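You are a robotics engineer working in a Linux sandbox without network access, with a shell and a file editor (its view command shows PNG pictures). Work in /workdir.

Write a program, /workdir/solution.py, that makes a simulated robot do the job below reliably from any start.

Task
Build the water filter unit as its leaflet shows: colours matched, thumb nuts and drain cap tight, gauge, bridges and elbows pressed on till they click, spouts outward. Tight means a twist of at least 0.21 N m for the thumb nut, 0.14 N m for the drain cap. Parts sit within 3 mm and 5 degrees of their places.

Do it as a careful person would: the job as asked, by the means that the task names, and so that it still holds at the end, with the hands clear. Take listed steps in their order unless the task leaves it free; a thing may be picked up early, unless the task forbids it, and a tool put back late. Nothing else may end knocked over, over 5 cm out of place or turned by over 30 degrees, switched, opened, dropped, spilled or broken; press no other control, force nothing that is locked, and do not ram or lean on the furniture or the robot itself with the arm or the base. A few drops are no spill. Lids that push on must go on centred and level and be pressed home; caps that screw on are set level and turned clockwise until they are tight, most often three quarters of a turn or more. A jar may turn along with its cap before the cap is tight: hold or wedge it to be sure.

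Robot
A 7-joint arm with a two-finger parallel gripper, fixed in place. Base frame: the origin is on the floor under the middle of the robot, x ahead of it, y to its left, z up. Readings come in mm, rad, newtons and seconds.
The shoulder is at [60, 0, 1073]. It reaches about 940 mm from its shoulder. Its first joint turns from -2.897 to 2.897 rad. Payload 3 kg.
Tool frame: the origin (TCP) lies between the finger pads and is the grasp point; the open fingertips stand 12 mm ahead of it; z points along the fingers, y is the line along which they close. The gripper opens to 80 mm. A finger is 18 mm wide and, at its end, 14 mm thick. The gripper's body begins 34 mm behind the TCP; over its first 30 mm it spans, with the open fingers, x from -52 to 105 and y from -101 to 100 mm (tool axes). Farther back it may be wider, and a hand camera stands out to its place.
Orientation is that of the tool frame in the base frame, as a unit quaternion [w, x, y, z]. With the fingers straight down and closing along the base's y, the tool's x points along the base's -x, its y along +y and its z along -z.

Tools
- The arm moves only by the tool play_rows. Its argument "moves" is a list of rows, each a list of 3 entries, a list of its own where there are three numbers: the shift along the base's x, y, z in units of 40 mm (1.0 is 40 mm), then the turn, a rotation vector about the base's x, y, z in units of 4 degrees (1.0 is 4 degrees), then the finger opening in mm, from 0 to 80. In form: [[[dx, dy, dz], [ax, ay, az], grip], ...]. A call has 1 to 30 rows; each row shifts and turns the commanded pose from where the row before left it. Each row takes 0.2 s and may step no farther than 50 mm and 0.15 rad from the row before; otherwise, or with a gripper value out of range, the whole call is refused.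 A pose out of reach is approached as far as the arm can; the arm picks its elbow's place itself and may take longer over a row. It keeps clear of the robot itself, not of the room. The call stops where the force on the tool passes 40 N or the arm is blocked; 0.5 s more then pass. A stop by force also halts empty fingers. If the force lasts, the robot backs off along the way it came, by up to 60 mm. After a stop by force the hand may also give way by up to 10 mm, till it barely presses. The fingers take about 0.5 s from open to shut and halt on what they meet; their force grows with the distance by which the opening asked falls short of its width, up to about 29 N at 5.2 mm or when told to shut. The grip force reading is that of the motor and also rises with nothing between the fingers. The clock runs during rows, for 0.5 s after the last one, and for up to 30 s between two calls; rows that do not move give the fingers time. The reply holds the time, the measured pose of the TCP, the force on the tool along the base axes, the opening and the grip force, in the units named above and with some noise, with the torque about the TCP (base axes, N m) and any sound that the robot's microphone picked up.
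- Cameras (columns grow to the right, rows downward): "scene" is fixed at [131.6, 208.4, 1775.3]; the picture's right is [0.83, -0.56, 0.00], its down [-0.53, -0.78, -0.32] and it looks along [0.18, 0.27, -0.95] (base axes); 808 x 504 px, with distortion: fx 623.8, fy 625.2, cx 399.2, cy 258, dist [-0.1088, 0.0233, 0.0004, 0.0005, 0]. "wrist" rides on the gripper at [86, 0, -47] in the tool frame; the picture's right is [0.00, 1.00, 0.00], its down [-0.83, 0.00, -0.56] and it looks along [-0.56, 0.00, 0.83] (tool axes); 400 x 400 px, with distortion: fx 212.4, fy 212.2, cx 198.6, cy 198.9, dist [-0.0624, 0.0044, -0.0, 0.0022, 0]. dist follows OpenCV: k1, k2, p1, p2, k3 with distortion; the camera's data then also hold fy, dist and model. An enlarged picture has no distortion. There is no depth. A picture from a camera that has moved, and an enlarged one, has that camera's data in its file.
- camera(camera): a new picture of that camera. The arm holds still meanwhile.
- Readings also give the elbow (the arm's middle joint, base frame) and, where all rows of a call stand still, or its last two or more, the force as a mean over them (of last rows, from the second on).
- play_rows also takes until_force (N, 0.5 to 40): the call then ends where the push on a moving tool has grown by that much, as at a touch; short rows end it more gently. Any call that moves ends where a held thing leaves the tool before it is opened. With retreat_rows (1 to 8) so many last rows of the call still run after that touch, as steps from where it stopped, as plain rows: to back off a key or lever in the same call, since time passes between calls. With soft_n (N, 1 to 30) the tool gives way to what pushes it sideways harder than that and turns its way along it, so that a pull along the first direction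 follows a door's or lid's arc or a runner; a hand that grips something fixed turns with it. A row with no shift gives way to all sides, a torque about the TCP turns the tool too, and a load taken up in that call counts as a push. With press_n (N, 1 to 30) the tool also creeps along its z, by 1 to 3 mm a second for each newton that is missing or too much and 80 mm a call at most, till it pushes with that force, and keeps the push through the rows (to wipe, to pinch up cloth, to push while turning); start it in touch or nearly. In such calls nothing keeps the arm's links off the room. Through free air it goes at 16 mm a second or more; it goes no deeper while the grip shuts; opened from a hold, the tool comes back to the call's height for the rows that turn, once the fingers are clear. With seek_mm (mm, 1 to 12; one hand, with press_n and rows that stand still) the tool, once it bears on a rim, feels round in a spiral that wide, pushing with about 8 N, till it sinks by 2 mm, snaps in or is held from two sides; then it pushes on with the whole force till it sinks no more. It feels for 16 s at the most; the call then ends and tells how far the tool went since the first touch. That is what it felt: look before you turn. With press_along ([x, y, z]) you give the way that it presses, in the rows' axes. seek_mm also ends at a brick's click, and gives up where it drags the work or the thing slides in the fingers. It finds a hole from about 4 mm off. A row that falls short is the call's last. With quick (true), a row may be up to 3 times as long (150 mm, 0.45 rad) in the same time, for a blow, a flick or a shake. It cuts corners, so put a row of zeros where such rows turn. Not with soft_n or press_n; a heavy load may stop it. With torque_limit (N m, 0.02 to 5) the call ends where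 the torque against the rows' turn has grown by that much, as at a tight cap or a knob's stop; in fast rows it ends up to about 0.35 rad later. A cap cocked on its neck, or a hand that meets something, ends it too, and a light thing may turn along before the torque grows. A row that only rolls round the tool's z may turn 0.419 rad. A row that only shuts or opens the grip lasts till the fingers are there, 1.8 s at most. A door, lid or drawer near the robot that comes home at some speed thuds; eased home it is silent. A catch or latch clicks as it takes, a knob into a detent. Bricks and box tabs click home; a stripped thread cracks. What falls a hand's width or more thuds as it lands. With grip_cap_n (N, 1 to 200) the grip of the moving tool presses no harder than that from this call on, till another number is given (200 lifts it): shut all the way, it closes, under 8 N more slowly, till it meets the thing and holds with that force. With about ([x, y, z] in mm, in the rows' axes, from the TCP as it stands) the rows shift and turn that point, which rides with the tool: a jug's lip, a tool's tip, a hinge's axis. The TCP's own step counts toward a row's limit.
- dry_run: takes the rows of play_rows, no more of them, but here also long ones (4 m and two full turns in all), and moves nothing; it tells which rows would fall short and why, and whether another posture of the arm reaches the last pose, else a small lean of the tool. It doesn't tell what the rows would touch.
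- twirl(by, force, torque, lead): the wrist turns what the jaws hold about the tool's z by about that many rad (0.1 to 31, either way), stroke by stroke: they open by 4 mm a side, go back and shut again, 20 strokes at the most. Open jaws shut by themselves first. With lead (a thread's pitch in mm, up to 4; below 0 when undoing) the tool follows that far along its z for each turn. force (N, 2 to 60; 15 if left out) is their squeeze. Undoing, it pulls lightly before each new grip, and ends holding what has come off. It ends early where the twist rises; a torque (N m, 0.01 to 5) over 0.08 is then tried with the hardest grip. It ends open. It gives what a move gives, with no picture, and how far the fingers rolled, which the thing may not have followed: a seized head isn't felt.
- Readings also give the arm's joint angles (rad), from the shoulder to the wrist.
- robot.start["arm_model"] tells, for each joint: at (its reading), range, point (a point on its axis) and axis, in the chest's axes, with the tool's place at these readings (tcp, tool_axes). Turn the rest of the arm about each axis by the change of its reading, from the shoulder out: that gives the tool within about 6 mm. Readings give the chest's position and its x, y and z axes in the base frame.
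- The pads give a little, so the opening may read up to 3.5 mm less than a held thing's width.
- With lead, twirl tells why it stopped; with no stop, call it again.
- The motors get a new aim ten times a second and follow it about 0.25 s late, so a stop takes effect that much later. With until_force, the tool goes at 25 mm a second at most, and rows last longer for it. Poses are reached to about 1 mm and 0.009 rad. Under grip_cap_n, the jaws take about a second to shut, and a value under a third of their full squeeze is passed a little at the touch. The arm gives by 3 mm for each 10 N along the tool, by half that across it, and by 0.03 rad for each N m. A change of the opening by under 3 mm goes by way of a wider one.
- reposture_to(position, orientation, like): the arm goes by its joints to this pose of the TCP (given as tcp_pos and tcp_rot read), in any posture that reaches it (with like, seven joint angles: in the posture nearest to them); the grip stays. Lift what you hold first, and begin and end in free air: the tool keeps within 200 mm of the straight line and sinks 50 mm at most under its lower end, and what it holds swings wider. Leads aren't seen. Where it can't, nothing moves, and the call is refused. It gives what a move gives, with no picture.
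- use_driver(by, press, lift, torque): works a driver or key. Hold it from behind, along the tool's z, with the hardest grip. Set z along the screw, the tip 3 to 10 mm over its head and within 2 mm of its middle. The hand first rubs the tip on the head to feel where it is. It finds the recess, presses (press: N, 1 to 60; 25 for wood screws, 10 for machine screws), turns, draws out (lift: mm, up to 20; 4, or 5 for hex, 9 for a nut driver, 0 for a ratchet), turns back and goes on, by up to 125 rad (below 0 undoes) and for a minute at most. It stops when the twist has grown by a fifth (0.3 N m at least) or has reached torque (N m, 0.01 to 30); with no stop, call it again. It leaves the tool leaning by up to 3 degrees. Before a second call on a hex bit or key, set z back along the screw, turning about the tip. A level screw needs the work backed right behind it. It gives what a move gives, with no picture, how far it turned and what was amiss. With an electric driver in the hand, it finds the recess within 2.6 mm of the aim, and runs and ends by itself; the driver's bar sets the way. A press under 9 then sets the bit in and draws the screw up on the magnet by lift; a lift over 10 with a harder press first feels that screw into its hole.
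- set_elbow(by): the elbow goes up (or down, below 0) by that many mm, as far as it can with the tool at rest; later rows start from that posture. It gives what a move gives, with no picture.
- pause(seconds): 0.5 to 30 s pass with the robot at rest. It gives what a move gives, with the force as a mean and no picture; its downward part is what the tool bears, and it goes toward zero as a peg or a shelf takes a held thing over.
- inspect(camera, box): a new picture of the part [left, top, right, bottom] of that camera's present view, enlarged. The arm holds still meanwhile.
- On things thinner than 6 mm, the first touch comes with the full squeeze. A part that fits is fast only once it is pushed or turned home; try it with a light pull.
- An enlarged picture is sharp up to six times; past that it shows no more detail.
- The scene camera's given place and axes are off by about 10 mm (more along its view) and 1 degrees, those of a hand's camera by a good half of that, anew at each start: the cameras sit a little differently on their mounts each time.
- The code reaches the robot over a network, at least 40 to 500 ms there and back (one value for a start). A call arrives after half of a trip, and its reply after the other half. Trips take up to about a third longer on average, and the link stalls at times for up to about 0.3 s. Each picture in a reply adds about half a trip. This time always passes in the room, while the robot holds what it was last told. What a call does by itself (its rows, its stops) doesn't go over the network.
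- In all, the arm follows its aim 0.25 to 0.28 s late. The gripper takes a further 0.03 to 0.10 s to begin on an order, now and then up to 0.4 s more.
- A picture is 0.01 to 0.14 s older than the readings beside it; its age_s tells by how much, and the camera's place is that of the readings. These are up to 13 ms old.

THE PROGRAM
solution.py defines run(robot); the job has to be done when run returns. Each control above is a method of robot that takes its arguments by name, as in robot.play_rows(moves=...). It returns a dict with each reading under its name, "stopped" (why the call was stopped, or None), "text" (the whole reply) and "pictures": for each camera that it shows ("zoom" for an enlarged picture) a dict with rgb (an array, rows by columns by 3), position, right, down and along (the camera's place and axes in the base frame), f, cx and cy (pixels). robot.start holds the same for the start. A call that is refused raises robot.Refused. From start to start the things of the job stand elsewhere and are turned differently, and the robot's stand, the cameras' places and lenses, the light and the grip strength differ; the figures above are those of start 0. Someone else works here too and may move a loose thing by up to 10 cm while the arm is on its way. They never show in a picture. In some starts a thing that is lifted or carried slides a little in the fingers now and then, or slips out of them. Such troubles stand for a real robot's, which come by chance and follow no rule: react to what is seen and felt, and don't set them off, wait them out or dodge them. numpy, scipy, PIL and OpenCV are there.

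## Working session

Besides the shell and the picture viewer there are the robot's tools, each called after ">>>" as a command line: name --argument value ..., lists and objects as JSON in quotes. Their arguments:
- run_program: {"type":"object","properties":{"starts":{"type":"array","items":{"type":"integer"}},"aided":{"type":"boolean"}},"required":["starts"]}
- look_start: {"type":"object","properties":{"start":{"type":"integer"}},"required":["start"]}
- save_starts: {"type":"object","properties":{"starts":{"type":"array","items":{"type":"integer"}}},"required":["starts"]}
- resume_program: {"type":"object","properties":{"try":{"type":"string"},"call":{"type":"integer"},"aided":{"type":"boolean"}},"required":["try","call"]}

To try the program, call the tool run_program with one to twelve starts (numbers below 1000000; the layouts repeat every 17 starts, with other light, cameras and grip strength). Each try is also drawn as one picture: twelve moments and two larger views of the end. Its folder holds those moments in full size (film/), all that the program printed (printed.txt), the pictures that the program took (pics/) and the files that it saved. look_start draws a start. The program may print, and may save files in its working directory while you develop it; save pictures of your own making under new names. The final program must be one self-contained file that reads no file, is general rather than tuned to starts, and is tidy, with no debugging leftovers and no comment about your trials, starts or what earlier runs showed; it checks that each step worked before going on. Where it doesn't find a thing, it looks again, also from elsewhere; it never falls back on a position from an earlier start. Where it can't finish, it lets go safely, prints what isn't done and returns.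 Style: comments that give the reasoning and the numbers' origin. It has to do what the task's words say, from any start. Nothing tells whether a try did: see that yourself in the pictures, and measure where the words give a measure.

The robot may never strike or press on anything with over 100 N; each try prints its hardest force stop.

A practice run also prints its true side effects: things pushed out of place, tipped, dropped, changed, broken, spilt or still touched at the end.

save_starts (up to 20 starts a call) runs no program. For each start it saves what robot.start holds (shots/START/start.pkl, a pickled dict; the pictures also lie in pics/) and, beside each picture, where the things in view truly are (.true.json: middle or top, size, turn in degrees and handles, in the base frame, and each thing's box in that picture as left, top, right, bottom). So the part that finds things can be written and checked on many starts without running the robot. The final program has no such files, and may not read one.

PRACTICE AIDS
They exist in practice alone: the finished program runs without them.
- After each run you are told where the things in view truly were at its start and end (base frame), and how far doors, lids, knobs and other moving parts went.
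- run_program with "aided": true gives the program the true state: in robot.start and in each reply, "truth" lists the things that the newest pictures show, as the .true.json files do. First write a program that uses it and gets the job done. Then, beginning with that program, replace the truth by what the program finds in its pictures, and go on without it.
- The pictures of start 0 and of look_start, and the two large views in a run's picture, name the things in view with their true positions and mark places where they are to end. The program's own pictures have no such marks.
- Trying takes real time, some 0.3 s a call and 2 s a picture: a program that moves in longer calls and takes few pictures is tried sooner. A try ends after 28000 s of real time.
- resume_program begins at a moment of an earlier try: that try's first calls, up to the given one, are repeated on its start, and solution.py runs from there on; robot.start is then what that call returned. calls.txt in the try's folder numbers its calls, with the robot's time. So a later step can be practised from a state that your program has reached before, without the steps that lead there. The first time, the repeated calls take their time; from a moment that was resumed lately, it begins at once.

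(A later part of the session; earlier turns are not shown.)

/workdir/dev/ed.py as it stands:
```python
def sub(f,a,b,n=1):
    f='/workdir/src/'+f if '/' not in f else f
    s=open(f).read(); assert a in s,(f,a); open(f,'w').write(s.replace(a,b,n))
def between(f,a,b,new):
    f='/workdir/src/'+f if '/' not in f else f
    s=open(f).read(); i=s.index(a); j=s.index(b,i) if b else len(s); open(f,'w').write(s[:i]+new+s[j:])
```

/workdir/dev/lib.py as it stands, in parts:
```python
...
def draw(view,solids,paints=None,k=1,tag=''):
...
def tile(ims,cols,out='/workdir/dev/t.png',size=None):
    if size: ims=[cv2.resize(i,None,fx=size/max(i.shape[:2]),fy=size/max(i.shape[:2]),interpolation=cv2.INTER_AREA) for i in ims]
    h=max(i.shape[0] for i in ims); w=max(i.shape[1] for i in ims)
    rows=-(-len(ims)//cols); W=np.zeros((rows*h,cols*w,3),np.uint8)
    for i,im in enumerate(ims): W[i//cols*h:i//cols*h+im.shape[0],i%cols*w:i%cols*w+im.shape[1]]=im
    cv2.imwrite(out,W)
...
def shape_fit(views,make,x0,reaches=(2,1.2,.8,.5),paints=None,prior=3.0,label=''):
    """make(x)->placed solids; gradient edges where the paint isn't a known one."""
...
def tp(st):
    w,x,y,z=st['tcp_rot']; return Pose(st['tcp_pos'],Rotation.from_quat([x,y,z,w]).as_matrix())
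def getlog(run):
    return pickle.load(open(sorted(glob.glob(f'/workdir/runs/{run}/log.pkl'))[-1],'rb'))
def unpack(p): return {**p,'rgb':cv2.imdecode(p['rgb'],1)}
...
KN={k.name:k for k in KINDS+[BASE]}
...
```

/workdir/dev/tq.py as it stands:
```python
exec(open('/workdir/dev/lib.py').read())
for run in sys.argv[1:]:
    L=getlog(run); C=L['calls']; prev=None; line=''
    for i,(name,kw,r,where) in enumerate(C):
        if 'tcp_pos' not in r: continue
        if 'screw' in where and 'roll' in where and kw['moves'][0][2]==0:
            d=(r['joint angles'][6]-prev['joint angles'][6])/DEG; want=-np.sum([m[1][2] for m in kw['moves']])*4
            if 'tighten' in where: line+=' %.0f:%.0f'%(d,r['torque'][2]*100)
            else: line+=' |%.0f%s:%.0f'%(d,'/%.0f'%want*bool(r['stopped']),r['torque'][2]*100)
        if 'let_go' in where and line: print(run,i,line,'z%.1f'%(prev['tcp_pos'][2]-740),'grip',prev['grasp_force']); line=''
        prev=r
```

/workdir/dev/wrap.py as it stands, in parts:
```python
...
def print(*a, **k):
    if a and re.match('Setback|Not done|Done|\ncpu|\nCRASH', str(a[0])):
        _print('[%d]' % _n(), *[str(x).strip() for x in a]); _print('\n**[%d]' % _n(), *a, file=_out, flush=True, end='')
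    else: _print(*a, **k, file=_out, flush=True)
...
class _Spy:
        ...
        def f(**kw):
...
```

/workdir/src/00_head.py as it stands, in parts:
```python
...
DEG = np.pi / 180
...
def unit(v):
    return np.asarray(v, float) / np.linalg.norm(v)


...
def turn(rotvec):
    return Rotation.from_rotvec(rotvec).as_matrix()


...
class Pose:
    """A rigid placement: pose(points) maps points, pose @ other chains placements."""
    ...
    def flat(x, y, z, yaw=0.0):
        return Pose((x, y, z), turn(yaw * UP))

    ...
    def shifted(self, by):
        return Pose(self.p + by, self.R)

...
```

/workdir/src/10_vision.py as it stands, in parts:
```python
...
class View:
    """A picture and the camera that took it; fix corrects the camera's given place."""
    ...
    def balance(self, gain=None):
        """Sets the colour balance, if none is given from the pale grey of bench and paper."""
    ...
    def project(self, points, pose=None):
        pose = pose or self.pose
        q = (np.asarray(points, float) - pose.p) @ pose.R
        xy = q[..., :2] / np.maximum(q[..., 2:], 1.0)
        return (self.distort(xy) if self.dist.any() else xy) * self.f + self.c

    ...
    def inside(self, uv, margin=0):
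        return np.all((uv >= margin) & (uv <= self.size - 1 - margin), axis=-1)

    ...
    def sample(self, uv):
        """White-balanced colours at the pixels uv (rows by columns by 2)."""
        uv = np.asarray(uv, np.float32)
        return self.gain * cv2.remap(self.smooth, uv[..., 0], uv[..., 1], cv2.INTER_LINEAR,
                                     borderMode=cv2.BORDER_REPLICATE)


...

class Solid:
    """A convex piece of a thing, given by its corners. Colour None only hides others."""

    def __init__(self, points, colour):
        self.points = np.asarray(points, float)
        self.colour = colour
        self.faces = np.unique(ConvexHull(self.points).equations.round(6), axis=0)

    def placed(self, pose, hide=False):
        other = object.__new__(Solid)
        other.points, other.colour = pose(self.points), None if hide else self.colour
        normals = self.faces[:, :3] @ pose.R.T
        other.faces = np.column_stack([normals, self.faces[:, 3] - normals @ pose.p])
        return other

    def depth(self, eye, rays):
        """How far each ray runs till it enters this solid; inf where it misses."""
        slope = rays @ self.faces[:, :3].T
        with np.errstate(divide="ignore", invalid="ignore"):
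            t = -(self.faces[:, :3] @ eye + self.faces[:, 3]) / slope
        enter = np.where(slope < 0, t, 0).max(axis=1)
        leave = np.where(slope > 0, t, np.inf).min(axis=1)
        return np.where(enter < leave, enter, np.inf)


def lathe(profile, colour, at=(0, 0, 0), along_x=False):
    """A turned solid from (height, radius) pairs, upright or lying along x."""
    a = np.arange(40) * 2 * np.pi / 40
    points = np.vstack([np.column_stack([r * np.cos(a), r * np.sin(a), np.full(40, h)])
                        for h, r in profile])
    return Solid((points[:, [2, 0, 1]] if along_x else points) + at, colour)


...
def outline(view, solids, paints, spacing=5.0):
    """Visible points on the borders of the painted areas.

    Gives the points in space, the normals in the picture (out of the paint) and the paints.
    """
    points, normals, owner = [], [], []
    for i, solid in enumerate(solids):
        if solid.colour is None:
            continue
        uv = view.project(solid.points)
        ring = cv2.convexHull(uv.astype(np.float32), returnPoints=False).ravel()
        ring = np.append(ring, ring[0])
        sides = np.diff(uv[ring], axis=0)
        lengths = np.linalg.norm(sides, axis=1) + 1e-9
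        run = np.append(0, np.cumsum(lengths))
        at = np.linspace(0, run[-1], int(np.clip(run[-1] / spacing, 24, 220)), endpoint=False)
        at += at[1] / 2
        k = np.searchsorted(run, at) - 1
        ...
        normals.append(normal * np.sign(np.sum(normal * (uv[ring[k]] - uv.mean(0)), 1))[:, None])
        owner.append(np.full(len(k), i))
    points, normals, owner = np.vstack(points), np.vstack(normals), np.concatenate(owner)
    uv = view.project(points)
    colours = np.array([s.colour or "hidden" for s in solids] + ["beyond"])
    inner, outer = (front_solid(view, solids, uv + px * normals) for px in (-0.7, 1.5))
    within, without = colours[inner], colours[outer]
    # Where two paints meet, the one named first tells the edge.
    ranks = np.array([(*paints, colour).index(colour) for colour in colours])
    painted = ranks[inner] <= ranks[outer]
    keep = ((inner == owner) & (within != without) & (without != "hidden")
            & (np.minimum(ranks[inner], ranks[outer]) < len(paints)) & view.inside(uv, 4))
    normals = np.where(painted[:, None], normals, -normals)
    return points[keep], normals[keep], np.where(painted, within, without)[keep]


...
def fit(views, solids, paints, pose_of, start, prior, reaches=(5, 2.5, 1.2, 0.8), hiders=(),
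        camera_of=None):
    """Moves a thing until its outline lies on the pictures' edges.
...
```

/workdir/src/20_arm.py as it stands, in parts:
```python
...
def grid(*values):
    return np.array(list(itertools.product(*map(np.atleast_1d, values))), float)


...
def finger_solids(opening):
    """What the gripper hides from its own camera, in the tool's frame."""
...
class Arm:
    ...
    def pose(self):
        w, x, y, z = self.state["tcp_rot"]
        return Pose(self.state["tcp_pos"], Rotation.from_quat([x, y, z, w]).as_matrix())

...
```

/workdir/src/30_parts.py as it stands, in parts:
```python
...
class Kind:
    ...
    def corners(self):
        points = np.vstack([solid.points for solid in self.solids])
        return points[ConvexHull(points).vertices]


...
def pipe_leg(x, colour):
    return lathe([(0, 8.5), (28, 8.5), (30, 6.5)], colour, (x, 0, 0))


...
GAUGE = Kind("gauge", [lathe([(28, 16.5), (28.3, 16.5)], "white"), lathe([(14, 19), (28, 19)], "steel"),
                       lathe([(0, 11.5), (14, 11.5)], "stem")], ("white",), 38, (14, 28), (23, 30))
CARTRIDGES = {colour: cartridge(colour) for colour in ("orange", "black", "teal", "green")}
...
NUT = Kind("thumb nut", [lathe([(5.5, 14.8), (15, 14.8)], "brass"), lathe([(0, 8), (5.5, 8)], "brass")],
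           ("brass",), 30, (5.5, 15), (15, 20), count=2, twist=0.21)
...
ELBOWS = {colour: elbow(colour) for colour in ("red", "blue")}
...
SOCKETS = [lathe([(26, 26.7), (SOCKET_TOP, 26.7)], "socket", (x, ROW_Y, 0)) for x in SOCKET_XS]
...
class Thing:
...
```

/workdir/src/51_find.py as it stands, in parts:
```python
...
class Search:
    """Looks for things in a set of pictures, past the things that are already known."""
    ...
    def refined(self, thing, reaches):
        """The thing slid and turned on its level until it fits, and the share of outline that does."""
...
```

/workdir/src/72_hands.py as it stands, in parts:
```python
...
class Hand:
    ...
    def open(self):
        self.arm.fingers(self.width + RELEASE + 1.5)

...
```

View /workdir/dev/t.png

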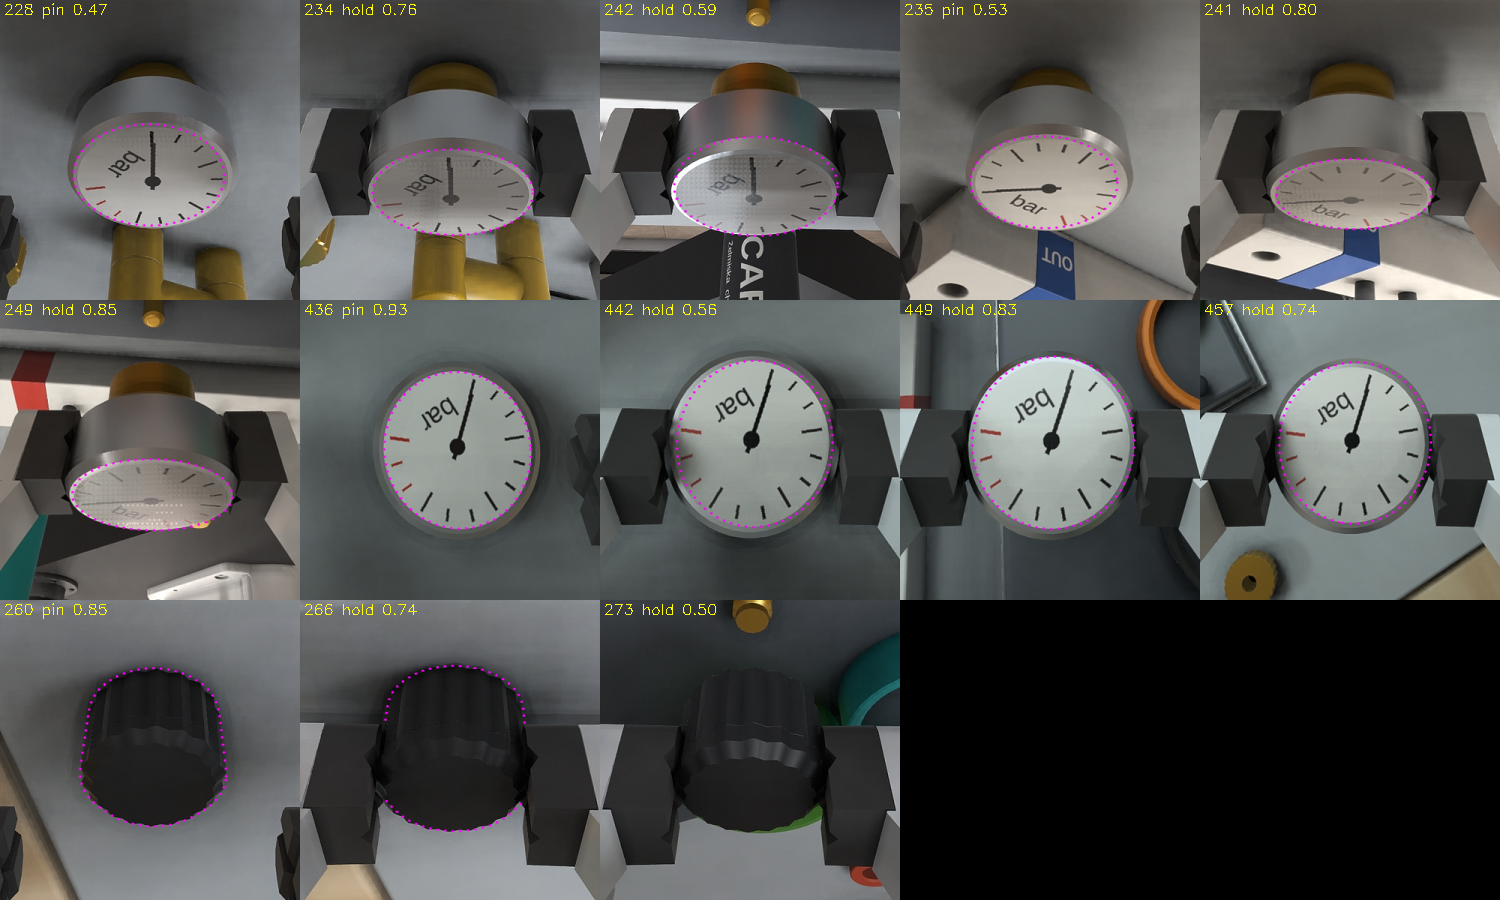

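```bash
cd /workdir && export OMP_NUM_THREADS=1; cp -r src old/src_v2; cat > /tmp/e.py <<'E'
exec(open('/workdir/dev/ed.py').read())
between('10_vision.py','class Solid:','    def depth(','''class Solid:
    """A convex piece of a thing, given by its corners. Nothing is expected of edges at colour None."""

    def __init__(self, points, colour):
        self.points = np.asarray(points, float)
        self.colour, self.only_hides = colour, colour is None
        self.faces = np.unique(ConvexHull(self.points).equations.round(6), axis=0)

    def placed(self, pose, hide=False):
        other = object.__new__(Solid)
        other.points, other.colour, other.only_hides = pose(self.points), self.colour, hide or self.only_hides
        normals = self.faces[:, :3] @ pose.R.T
        other.faces = np.column_stack([normals, self.faces[:, 3] - normals @ pose.p])
        return other

''')
sub('10_vision.py','''        if solid.colour is None:
            continue
        uv = view''','''        if solid.only_hides:
            continue
        uv = view''')
sub('10_vision.py','''    ranks = np.array([(*paints, colour).index(colour) for colour in colours])
''','''    ranks = np.array([len(paints) if s.only_hides else (*paints, s.colour).index(s.colour) for s in solids]
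                     + [len(paints)])
''')
sub('30_parts.py','''lathe([(0, 11.5), (14, 11.5)], "stem")], ("white",),''','''lathe([(0, 11.5), (14, 11.5)], "brass")], ("white", "brass", "steel"),
             ''')
E
python3 /tmp/e.py; cat > dev/hv.py <<'E'
# hv.py runs... : offline test of the in-hand estimate
exec(open('/workdir/dev/lib.py').read())
for sock,c in zip(SOCKETS,('orange','black','teal','green')): sock.colour=c
def view_at(L,n):
    name,kw,r,where=L['calls'][n]; st=[c[2] for c in L['calls'][:n+1] if 'tcp_pos' in c[2]][-1]; cal=L['survey']
    p=unpack(list(r['pictures'].values())[0]); p['position']=p['position']-cal['offset']
    v=View(p,cal['fix']); v.tool=tp(st); v.hiders=placed(finger_solids(st['width']),v.tool,hide=True); v.balance(cal['gain']); v.truth=r.get('truth'); return v
TH=lambda t: Thing(KN[t[0]],Pose(t[1],t[2]))
def estimate(view,kind,held,hiders):
    down=-view.tool.R[2]*[1,0,1]; down=unit(down); across=np.cross([0,1,0],down)
    def pose_of(x): return view.tool@Pose(x[0]*across+x[1]*down,turn([0,x[2],0]))@held@Pose.flat(0,0,0,x[3])
    prior=np.array([0.5,3,0.02,0.05 if kind in ELBOWS.values() else 1e-4])
    R=[fit([view],kind.solids,kind.paints,pose_of,[0,s,0,0],prior,(3,1.5,1,0.8),hiders) for s in (0,4,8,12,-4)]
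    return R,pose_of
if __name__=='__main__':
  ims=[]
  for run in sys.argv[2:]:
    L=getlog(run)
    for n,held,things,who in L['holds']:
        if who!='check_hold' or not re.search(sys.argv[1],held[0]): continue
        v=view_at(L,n); h=TH(held); R,pose_of=estimate(v,h.kind,h.pose,[s for t in things for s in TH(t).hiders])
        k=h.kind; x,sh=max(R,key=lambda r:r[1]-.012*abs(r[0][1])); c=(k.corners.min(0)+k.corners.max(0))/2
        t=min(v.truth,key=lambda t: np.linalg.norm(t['centre']-pose_of(0*x)(c))); d=t['centre']-pose_of(0*x)(c)
        print(run[9:],n,k.name[:9],'x',(x/[1,1,DEG,DEG]).round(1),'%.2f'%sh,'| 0:%.2f'%R[0][1],'| true down %.1f t%d'%(-d[2],t['tilt']) if np.linalg.norm(d)<25 else '')
        ims.append(draw(v,placed(k.solids,pose_of(x))+v.hiders,k.paints,tag='%s %d'%(run[9:],n)))
  tile(ims[:24],8,size=187)
E
python3 dev/hv.py 'gauge|cap|elbow|nut|bridge|head' 024_start{0,2,4,5,6,7,8,9}
```

```text
0 161 bridge x [-0.3  0.2 -1.7 -0. ] 0.75 | 0:0.75 
0 187 thumb nut x [-0.5  1.4  0.5  0. ] 0.75 | 0:0.75 | true down 0.3 t0
0 242 gauge x [ 0.3 -1.7  1.7 -0. ] 0.49 | 0:0.46 | true down -0.7 t0
0 273 drain cap x [-0.7  0.2  0.  -0. ] 0.72 | 0:0.72 | true down -0.6 t0
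2 138 thumb nut x [-0.2  0.1  0.9 -0. ] 0.87 | 0:0.87 | true down -0.6 t1
2 223 thumb nut x [ 0.  -0.2  0.7  0. ] 0.48 | 0:0.48 | true down -0.4 t0
2 320 drain cap x [-0.4 -0.1  0.9 -0. ] 0.77 | 0:0.77 | true down -0.0 t0
2 449 gauge x [ 1.3 -2.5  1.1  0. ] 0.61 | 0:0.61 | true down 0.2 t0
2 457 gauge x [-1.7 10.3 -0.5  0. ] 0.67 | 0:0.56 | true down 6.6 t4
2 491 gauge x [ 0.2 -1.5  1.   0. ] 0.53 | 0:0.52 | true down -0.5 t0
4 136 bridge x [ 0.1 -0.2  0.2  0. ] 0.67 | 0:0.66 | true down 0.1 t1
4 193 thumb nut x [-0.2  1.  -0.1 -0. ] 0.79 | 0:0.78 | true down 0.1 t0
4 271 blue elbo x [ 0.5  0.2 -2.6  1. ] 0.80 | 0:0.80 
4 302 gauge x [-0.7  1.1  0.1  0. ] 0.52 | 0:0.52 | true down 0.2 t0
4 332 drain cap x [ 0.2 -1.8  0.   0. ] 0.67 | 0:0.66 | true down 0.2 t0
4 823 head x [ 0.2 -0.7 -0.1  0. ] 0.61 | 0:0.60 | true down -0.5 t0
4 861 thumb nut x [-0.2 -0.   0.4  0. ] 0.85 | 0:0.85 | true down 0.5 t0
4 1148 thumb nut x [-0.4 -0.5  0.7  0. ] 0.69 | 0:0.69 | true down -0.5 t0
4 1251 bridge x [-0.  -0.1  0.1  0. ] 0.87 | 0:0.86 
4 1283 bridge x [ 0.  -0.5  0.1 -0. ] 0.49 | 0:0.49 | true down -0.8 t1
4 1315 bridge x [-0.  -0.5  0.1  0. ] 0.78 | 0:0.78 | true down -0.7 t1
4 1352 red elbow x [-0.6  0.1  1.6 -1.5] 0.60 | 0:0.60 
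4 1384 blue elbo x [ 0.1  0.1 -2.4  2.1] 0.70 | 0:0.70 
5 162 thumb nut x [-0.4  0.1  1.  -0. ] 0.85 | 0:0.85 | true down -0.7 t0
5 386 gauge x [-0.1  0.2 -0.3  0. ] 0.56 | 0:0.56 | true down -0.0 t0
5 416 drain cap x [-0.7 -0.1  0.8 -0. ] 0.71 | 0:0.71 | true down -0.2 t0
6 195 blue elbo x [-0.2  0.1  0.1  3.2] 0.66 | 0:0.63 
6 249 gauge x [ 0.2 -1.5  2.7  0. ] 0.66 | 0:0.60 | true down -0.0 t1
6 284 drain cap x [-0.5 -0.1  0.9 -0. ] 0.61 | 0:0.61 | true down 0.1 t1
7 137 thumb nut x [-0.   0.6  0.2 -0. ] 0.81 | 0:0.81 | true down -0.4 t1
7 165 red elbow x [0.2 8.8 0.3 0.7] 0.63 | 0:0.39 
7 171 red elbow x [-0.1  9.  -0.   0.4] 0.51 | 0:0.33 
7 177 red elbow x [0.  8.9 0.1 0.7] 0.57 | 0:0.38 
7 243 thumb nut x [-0.4  0.8  1.9  0. ] 0.56 | 0:0.56 | true down 0.7 t1
7 270 blue elbo x [0.  0.4 0.2 1.2] 0.89 | 0:0.89 
8 190 thumb nut x [-0.4 -3.5 -0.1 -0. ] 0.89 | 0:0.89 | true down -2.7 t2
8 242 red elbow x [ 0.3 -0.1 -2.5  0.6] 0.85 | 0:0.84 | true down 0.5 t1
8 268 thumb nut x [-0.1 -0.5  0.4  0. ] 0.90 | 0:0.89 | true down 0.3 t0
8 335 gauge x [ 0.   0.2 -0.4 -0. ] 0.69 | 0:0.69 | true down 0.0 t0
9 211 thumb nut x [-0.3 -0.1  0.1 -0. ] 0.88 | 0:0.88 | true down -0.1 t0
9 313 bridge x [-0.5  0.1 -1.3 -0. ] 0.72 | 0:0.72 | true down -0.1 t0
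9 359 gauge x [-0.4  0.6 -0.6  0. ] 0.63 | 0:0.62 | true down 0.1 t0
9 388 thumb nut x [ 0.1  4.7 -0.5 -0. ] 0.87 | 0:0.86 | true down -0.4 t0
9 418 gauge x [-0.7  0.6  0.9 -0. ] 0.60 | 0:0.60 | true down 0.0 t0
9 451 drain cap x [ 0.  -0.5  0.3  0. ] 0.72 | 0:0.72 | true down -0.0 t0
9 863 head x [-0.4  0.6 -0.1 -0. ] 0.60 | 0:0.60 | true down -0.0 t0
9 905 thumb nut x [-0.1 -0.1 -0.2  0. ] 0.86 | 0:0.86 | true down -1.0 t0
9 1005 thumb nut x [ 0.2  0.5 -0.6 -0. ] 0.86 | 0:0.86 | true down -0.3 t0
9 1099 bridge x [-0.8 -0.2  0.1  0. ] 0.82 | 0:0.82 | true down -0.5 t1
9 1131 bridge x [-0.7 -0.4  0.4  0. ] 0.82 | 0:0.80 | true down -0.6 t0
9 1165 bridge x [-0.5 -0.1 -0.2  0. ] 0.78 | 0:0.77 
9 1205 red elbow x [-0.4 -0.1  0.3  0.1] 0.75 | 0:0.75 
9 1307 blue elbo x [-0.4 -0.9 -0.5 -0.1] 0.59 | 0:0.59 
```

```bash
cd /workdir && export OMP_NUM_THREADS=1; python3 dev/hv.py 'gauge' 024_start{0,2,4,5,6} >/dev/null; python3 - <<'E'
exec(open('/workdir/dev/hv.py').read().split("if __name__")[0])
ims=[]
for run,ns in (('024_start0',[242]),('024_start2',[449,457,491,223]),('024_start4',[302,1283]),('024_start6',[249]),('024_start9',[388,1307])):
    L=getlog(run)
    for n,held,things,who in L['holds']:
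        if n not in ns: continue
        v=view_at(L,n); h=TH(held); hid=[s for t in things for s in TH(t).hiders]; R,pose_of=estimate(v,h.kind,h.pose,hid); k=h.kind
        x,sh=max(R,key=lambda r:r[1]-.012*abs(r[0][1]))
        ims.append(draw(v,placed(k.solids,pose_of(x))+v.hiders,k.paints,tag='%s %d'%(run[9:],n)))
tile(ims,5,size=300)
E
```

```text
(no output)
```

View /workdir/dev/t.png

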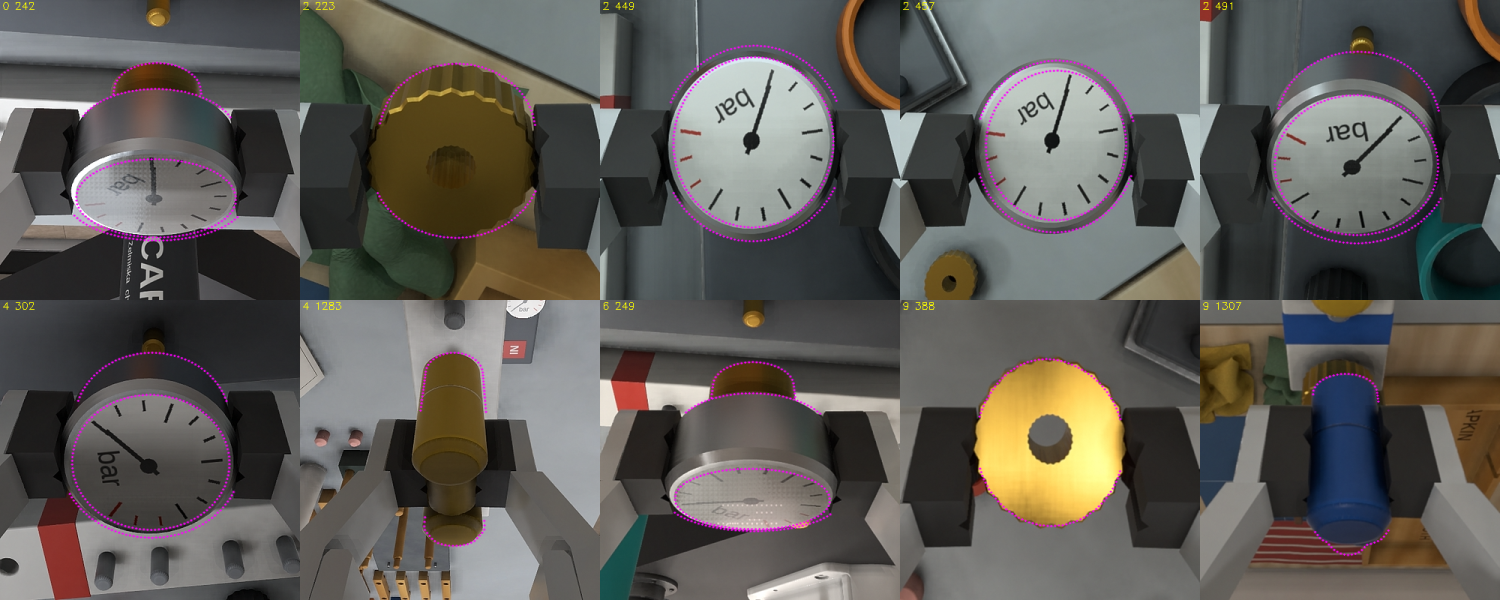

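```bash
cd /workdir && export OMP_NUM_THREADS=1; cat > /tmp/a.py <<'E'
exec(open('/workdir/dev/hv.py').read().split("if __name__")[0])
# gauge: views after the grasp, pose from the hold
def pins(run,name):
    L=getlog(run); out=[]
    for n,held,things,who in L['holds']:
        if who=='take' and name in held[0]:
            v=view_at(L,n); P=v.tool@TH(held).pose; m=max(f[0] for f in L['fits'] if f[1]=='pin' and f[0]<n); out.append((view_at(L,m),v,P))
    return out
G=sum([pins('024_start%d'%s,'gauge') for s in (0,2,4,5,6,8,9)],[]); ims=[]
for v,v2,P in G[:8]:
    def make(x): return placed([lathe([(x[2],x[3]),(x[2]+.1,x[3])],'white'),lathe([(x[7],19),(x[4],19),(x[2],x[3]+.3)],'steel'),lathe([(0,x[6]),(1.5,x[5]),(x[7],x[5])],'brass')],P.shifted([x[0],x[1],0]))
    x=shape_fit([v],make,[0,0,28,16.8,26,11.5,10,14],paints=['white','brass','steel'],prior=1.0,reaches=(1.2,.8,.5)); ims.append(draw(v,make(x),['white','brass','steel']))
L=getlog('024_start9')
for n,yaw in ((1224,0),(1275,0)):
    v=view_at(L,n); D=[m for m in L['marks'] if m['call']<n][-1]; t=[TH(t) for t in D['loose'] if 'blue' in t[0]][0]; S=Search([v],[])
    t,sh=max([S.refined(Thing(t.kind,t.pose@Pose.flat(0,0,0,a)),(7,4,2,1)) for a in np.arange(4)*np.pi/2],key=lambda r:r[1]); print(sh)
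    def make(x): return placed([pipe_leg(0,'blue'),lathe([(0,x[3]),(x[4],x[3])],'blue',(0,0,x[5]),True),lathe([(x[4],x[6]),(x[7],x[6])],'plastic',(0,0,x[5]),True)],t.pose@Pose.flat(x[0],x[1],0,x[2]/20))
    x=shape_fit([v],make,[0,0,0,6,17,22.5,4,22.7],paints=['blue','plastic'],prior=1.5); ims.append(draw(v,make(x),['blue','plastic']))
tile(ims,5,size=300)
E
python3 /tmp/a.py | grep -v "^ *sd"
```

```text
 [-0.77  0.77 27.86 17.41 26.41 12.51 10.   14.97] 
 [-0.23 -0.14 28.08 17.41 25.84 11.5  10.   14.  ] 
 [ 0.1   0.31 28.34 16.53 24.45 11.5  10.   14.94] 
 [ 0.13  0.29 28.3  16.54 24.71 11.5  10.   14.84] 
 [ 0.06 -0.53 28.4  16.54 26.76 12.17 11.65 14.9 ] 
 [-1.21 -0.05 28.36 17.42 26.31 12.37 10.   15.4 ] 
 [-0.61 -0.07 28.27 16.63 25.95 12.1  11.93 14.61] 
 [-0.02  0.21 28.44 16.52 24.83 11.5  10.   15.15] 
0.8622754491017964
 [ 0.04  0.   -1.48  5.92 17.02 21.51  4.02 23.04] 
0.844311377245509
 [ 0.11 -0.04 -1.25  5.92 17.09 21.44  4.03 23.11] 
```

View /workdir/dev/t.png

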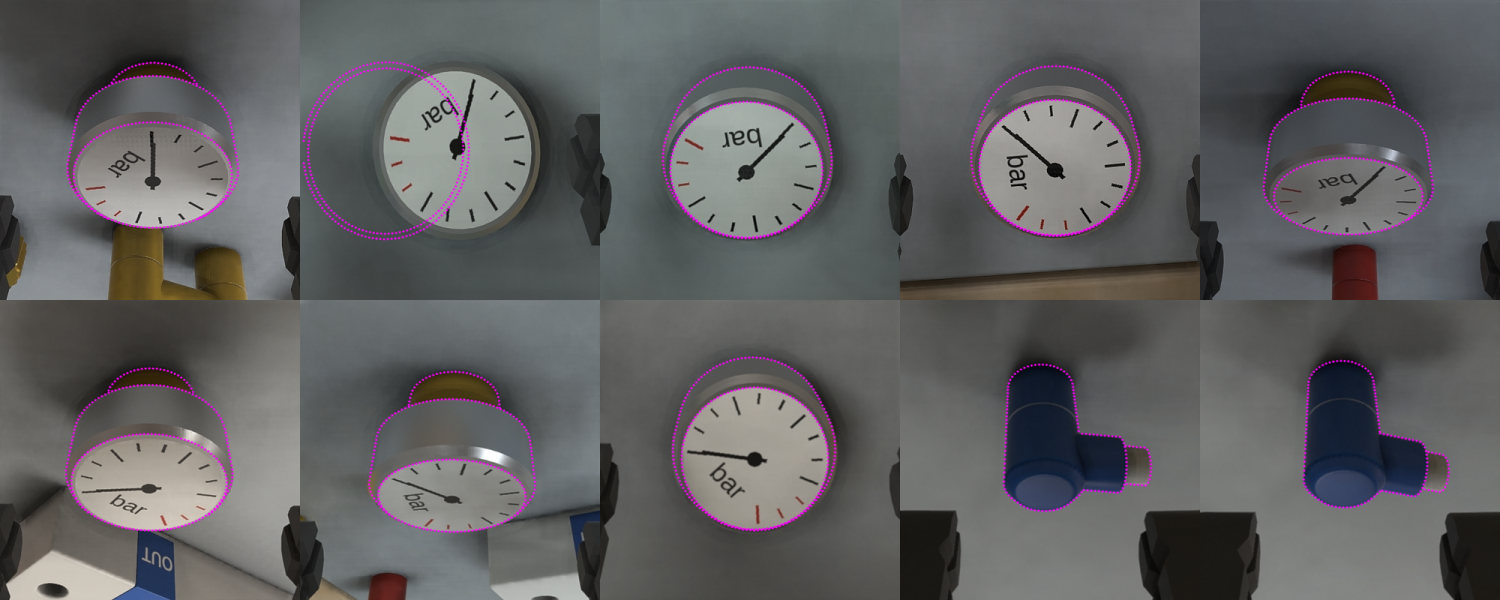

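```bash
cd /workdir && export OMP_NUM_THREADS=1; python3 dev/tq.py 024_start4 024_start9 024_start5 024_start0 | cut -c1-1500; grep -n "def twirl" -r /workdir/*.py | head
```

```text
024_start4 435  |49:1 |48:1 |48:1 |48:2 |49:1 |48:0 |48:-2 |48:-4 |48:-1 |48:2 |48:1 |48:3 |48:3 |48:6 |48:-4 |48:3 |48:0 |48:-4 |27/57:-5 2:15 2:10 2:17 2:19 2:22 2:20 z42.2 grip 20.3
024_start4 1119  |212:3 |70:2 |212:-3 |70:-1 |211:2 |70:-3 |211:-5 |70:-2 |211:2 |70:2 |211:-1 |70:0 |211:-3 |70:3 |130/218:1 2:12 3:12 3:11 2:9 2:8 3:-3 2:3 2:19 2:20 2:21 2:26 2:21 2:23 3:32 2:22 3:19 2:16 3:13 2:10 3:10 2:8 3:9 3:1 2:13 |16/218:4 2:26 2:27 2:24 3:17 2:9 3:17 2:8 3:10 3:-1 3:1 2:16 2:23 2:31 3:20 3:15 2:14 3:21 2:13 2:16 3:5 2:12 3:-3 2:6 2:22 |1/218:3 2:7 3:8 3:3 3:-3 2:-2 2:7 2:26 2:35 3:21 3:25 2:23 2:18 3:12 3:15 2:2 2:0 3:-6 2:-2 2:27 2:19 2:25 3:22 2:24 3:18 |0/218:4 2:18 2:16 2:11 2:13 3:-4 2:-5 2:21 2:23 2:28 3:19 3:12 3:21 2:19 2:12 2:10 2:-2 3:6 2:7 2:9 2:30 3:19 2:23 3:19 2:17 |18/218:-21 2:31 2:22 3:19 3:16 3:18 2:23 3:13 3:3 3:6 2:4 3:2 2:18 2:38 2:23 3:21 3:25 3:19 2:14 3:9 2:2 3:9 2:10 3:0 2:18 |0/218:-12 2:20 3:15 2:10 2:12 3:-3 2:3 3:3 2:20 2:31 3:23 2:21 3:24 3:17 2:7 3:15 2:11 3:11 3:2 2:-6 2:18 2:21 3:23 3:29 2:24 |0/218:3 2:21 3:16 2:17 2:11 3:9 2:7 3:4 2:16 3:18 2:29 2:28 2:17 2:19 3:-5 2:7 3:15 3:8 2:2 2:-4 2:11 2:31 2:30 z202.6 grip 21.3
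024_start4 1222  |208:-3 |68:2 |207:1 |68:-2 |208:5 |68:3 |208:0 |68:2 |208:3 |68:-1 |207:-3 |68:4 |207:2 |68:-7 |123/218:-14 2:4 2:11 2:10 2:8 2:9 2:5 2:13 2:14 2:14 2:22 2:18 2:27 2:38 2:34 z202.2 grip 20.8
024_start9 550  |52:-3 |51:0 |52:0 |51:-1 |52:2 |52:4 |52:4 |52:3 |51:-2 |52:2 |52:1 |52:-3 |52:-2 |52:-3 |52:2 |52:0 |52:2 |31/60:0 2:15 2:14 2:14 2:20 2:25 z42.6 grip 44.0
024_start9 974  |208:3 |69:1 |207:-4 |68:2 |208:3 |69:3 |208:2 |68:-1 |208:1 |69:4 |208:2 |68:2 |208:-1 |68:0 |123/218:-5 2:18 2:10 2:20 2:14 3:28 2:28 3:17 3:2 2:5 2:21 2:41 2:26 2:44 z201.8 grip 44.2
024_start9 1070  |206:-4 |68:-2 |207:3 |69:-4 |206:0 |69:-2 |207:-4 |69:0 |206:2 |69:-2 |206:-4 |69:-4 |206:-3 |69:-2 |120/218:-3 2:11 2:12 2:8 2:19 2:18 2:27 2:27 2:46 z202.1 grip 44.2
024_start5 526  |53:6 |53:-1 |53:0 |52:-1 |53:-2 |52:-6 |52:-1 |53:-3 |53:5 |52:3 |52:-2 |53:0 |53:-2 |52:-2 |52:-4 |52:2 |52:2 |35/60:-3 2:15 2:13 2:18 2:17 2:16 2:8 2:12 |2/60:-4 2:10 2:19 2:20 2:18 2:22 2:21 z42.2 grip 24.8
024_start0 380  |48:-2 |47:0 |47:0 |48:2 |48:-2 |48:-2 |47:2 |47:1 |47:0 |48:3 |48:0 |47:1 |47:0 |48:1 |48:1 |48:-2 |47:-1 |47:1 |25/57:-4 2:15 2:13 2:22 2:17 2:19 2:18 2:16 2:16 2:21 2:24 z42.0 grip 28.7
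```

```bash
cd /workdir && export OMP_NUM_THREADS=1; cat > /tmp/a.py <<'E'
exec(open('/workdir/dev/hv.py').read().split("if __name__")[0])
for run,n in (('024_start0',630),('024_start7',351)):
    L=getlog(run); v=view_at(L,n); D=[m for m in L['marks'] if m['call']<n][-1]
    for t in map(TH,D['loose']):
        if t.kind is NUT:
            uv=v.project(t.pose(grid([-10,-6,6,10],[-5,5],15)))
            if v.inside(uv).all(): c=v.sample(uv[None]); print(run,c[0].round().tolist(),cv2.cvtColor(c/255,cv2.COLOR_RGB2HSV)[0].round(2).tolist())
    print(v.gain,v.grey)
E
python3 /tmp/a.py
```

```text
024_start0 [[249.0, 252.0, 213.0], [249.0, 252.0, 255.0], [250.0, 253.0, 215.0], [250.0, 253.0, 259.0], [250.0, 253.0, 215.0], [249.0, 253.0, 250.0], [249.0, 253.0, 207.0], [250.0, 253.0, 242.0]] [[64.5, 0.15000000596046448, 0.9900000095367432], [212.82000732421875, 0.019999999552965164, 1.0], [64.98999786376953, 0.15000000596046448, 0.9900000095367432], [219.94000244140625, 0.03999999910593033, 1.0199999809265137], [64.98999786376953, 0.15000000596046448, 0.9900000095367432], [128.3800048828125, 0.009999999776482582, 0.9900000095367432], [64.26000213623047, 0.18000000715255737, 0.9900000095367432], [77.9000015258789, 0.03999999910593033, 0.9900000095367432]]
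[0.98 0.99 1.03] 168.03242
024_start7 [[233.0, 248.0, 228.0], [234.0, 248.0, 215.0], [233.0, 248.0, 225.0], [234.0, 248.0, 212.0], [233.0, 248.0, 208.0], [233.0, 248.0, 198.0], [231.0, 244.0, 202.0], [234.0, 248.0, 195.0]] [[104.19999694824219, 0.07999999821186066, 0.9700000286102295], [86.77999877929688, 0.12999999523162842, 0.9700000286102295], [98.38999938964844, 0.09000000357627869, 0.9700000286102295], [84.12000274658203, 0.14000000059604645, 0.9700000286102295], [82.7300033569336, 0.1599999964237213, 0.9700000286102295], [77.56999969482422, 0.20000000298023224, 0.9700000286102295], [78.22000122070312, 0.17000000178813934, 0.9599999785423279], [76.06999969482422, 0.20999999344348907, 0.9700000286102295]]
[0.92 1.01 1.08] 140.69658
```

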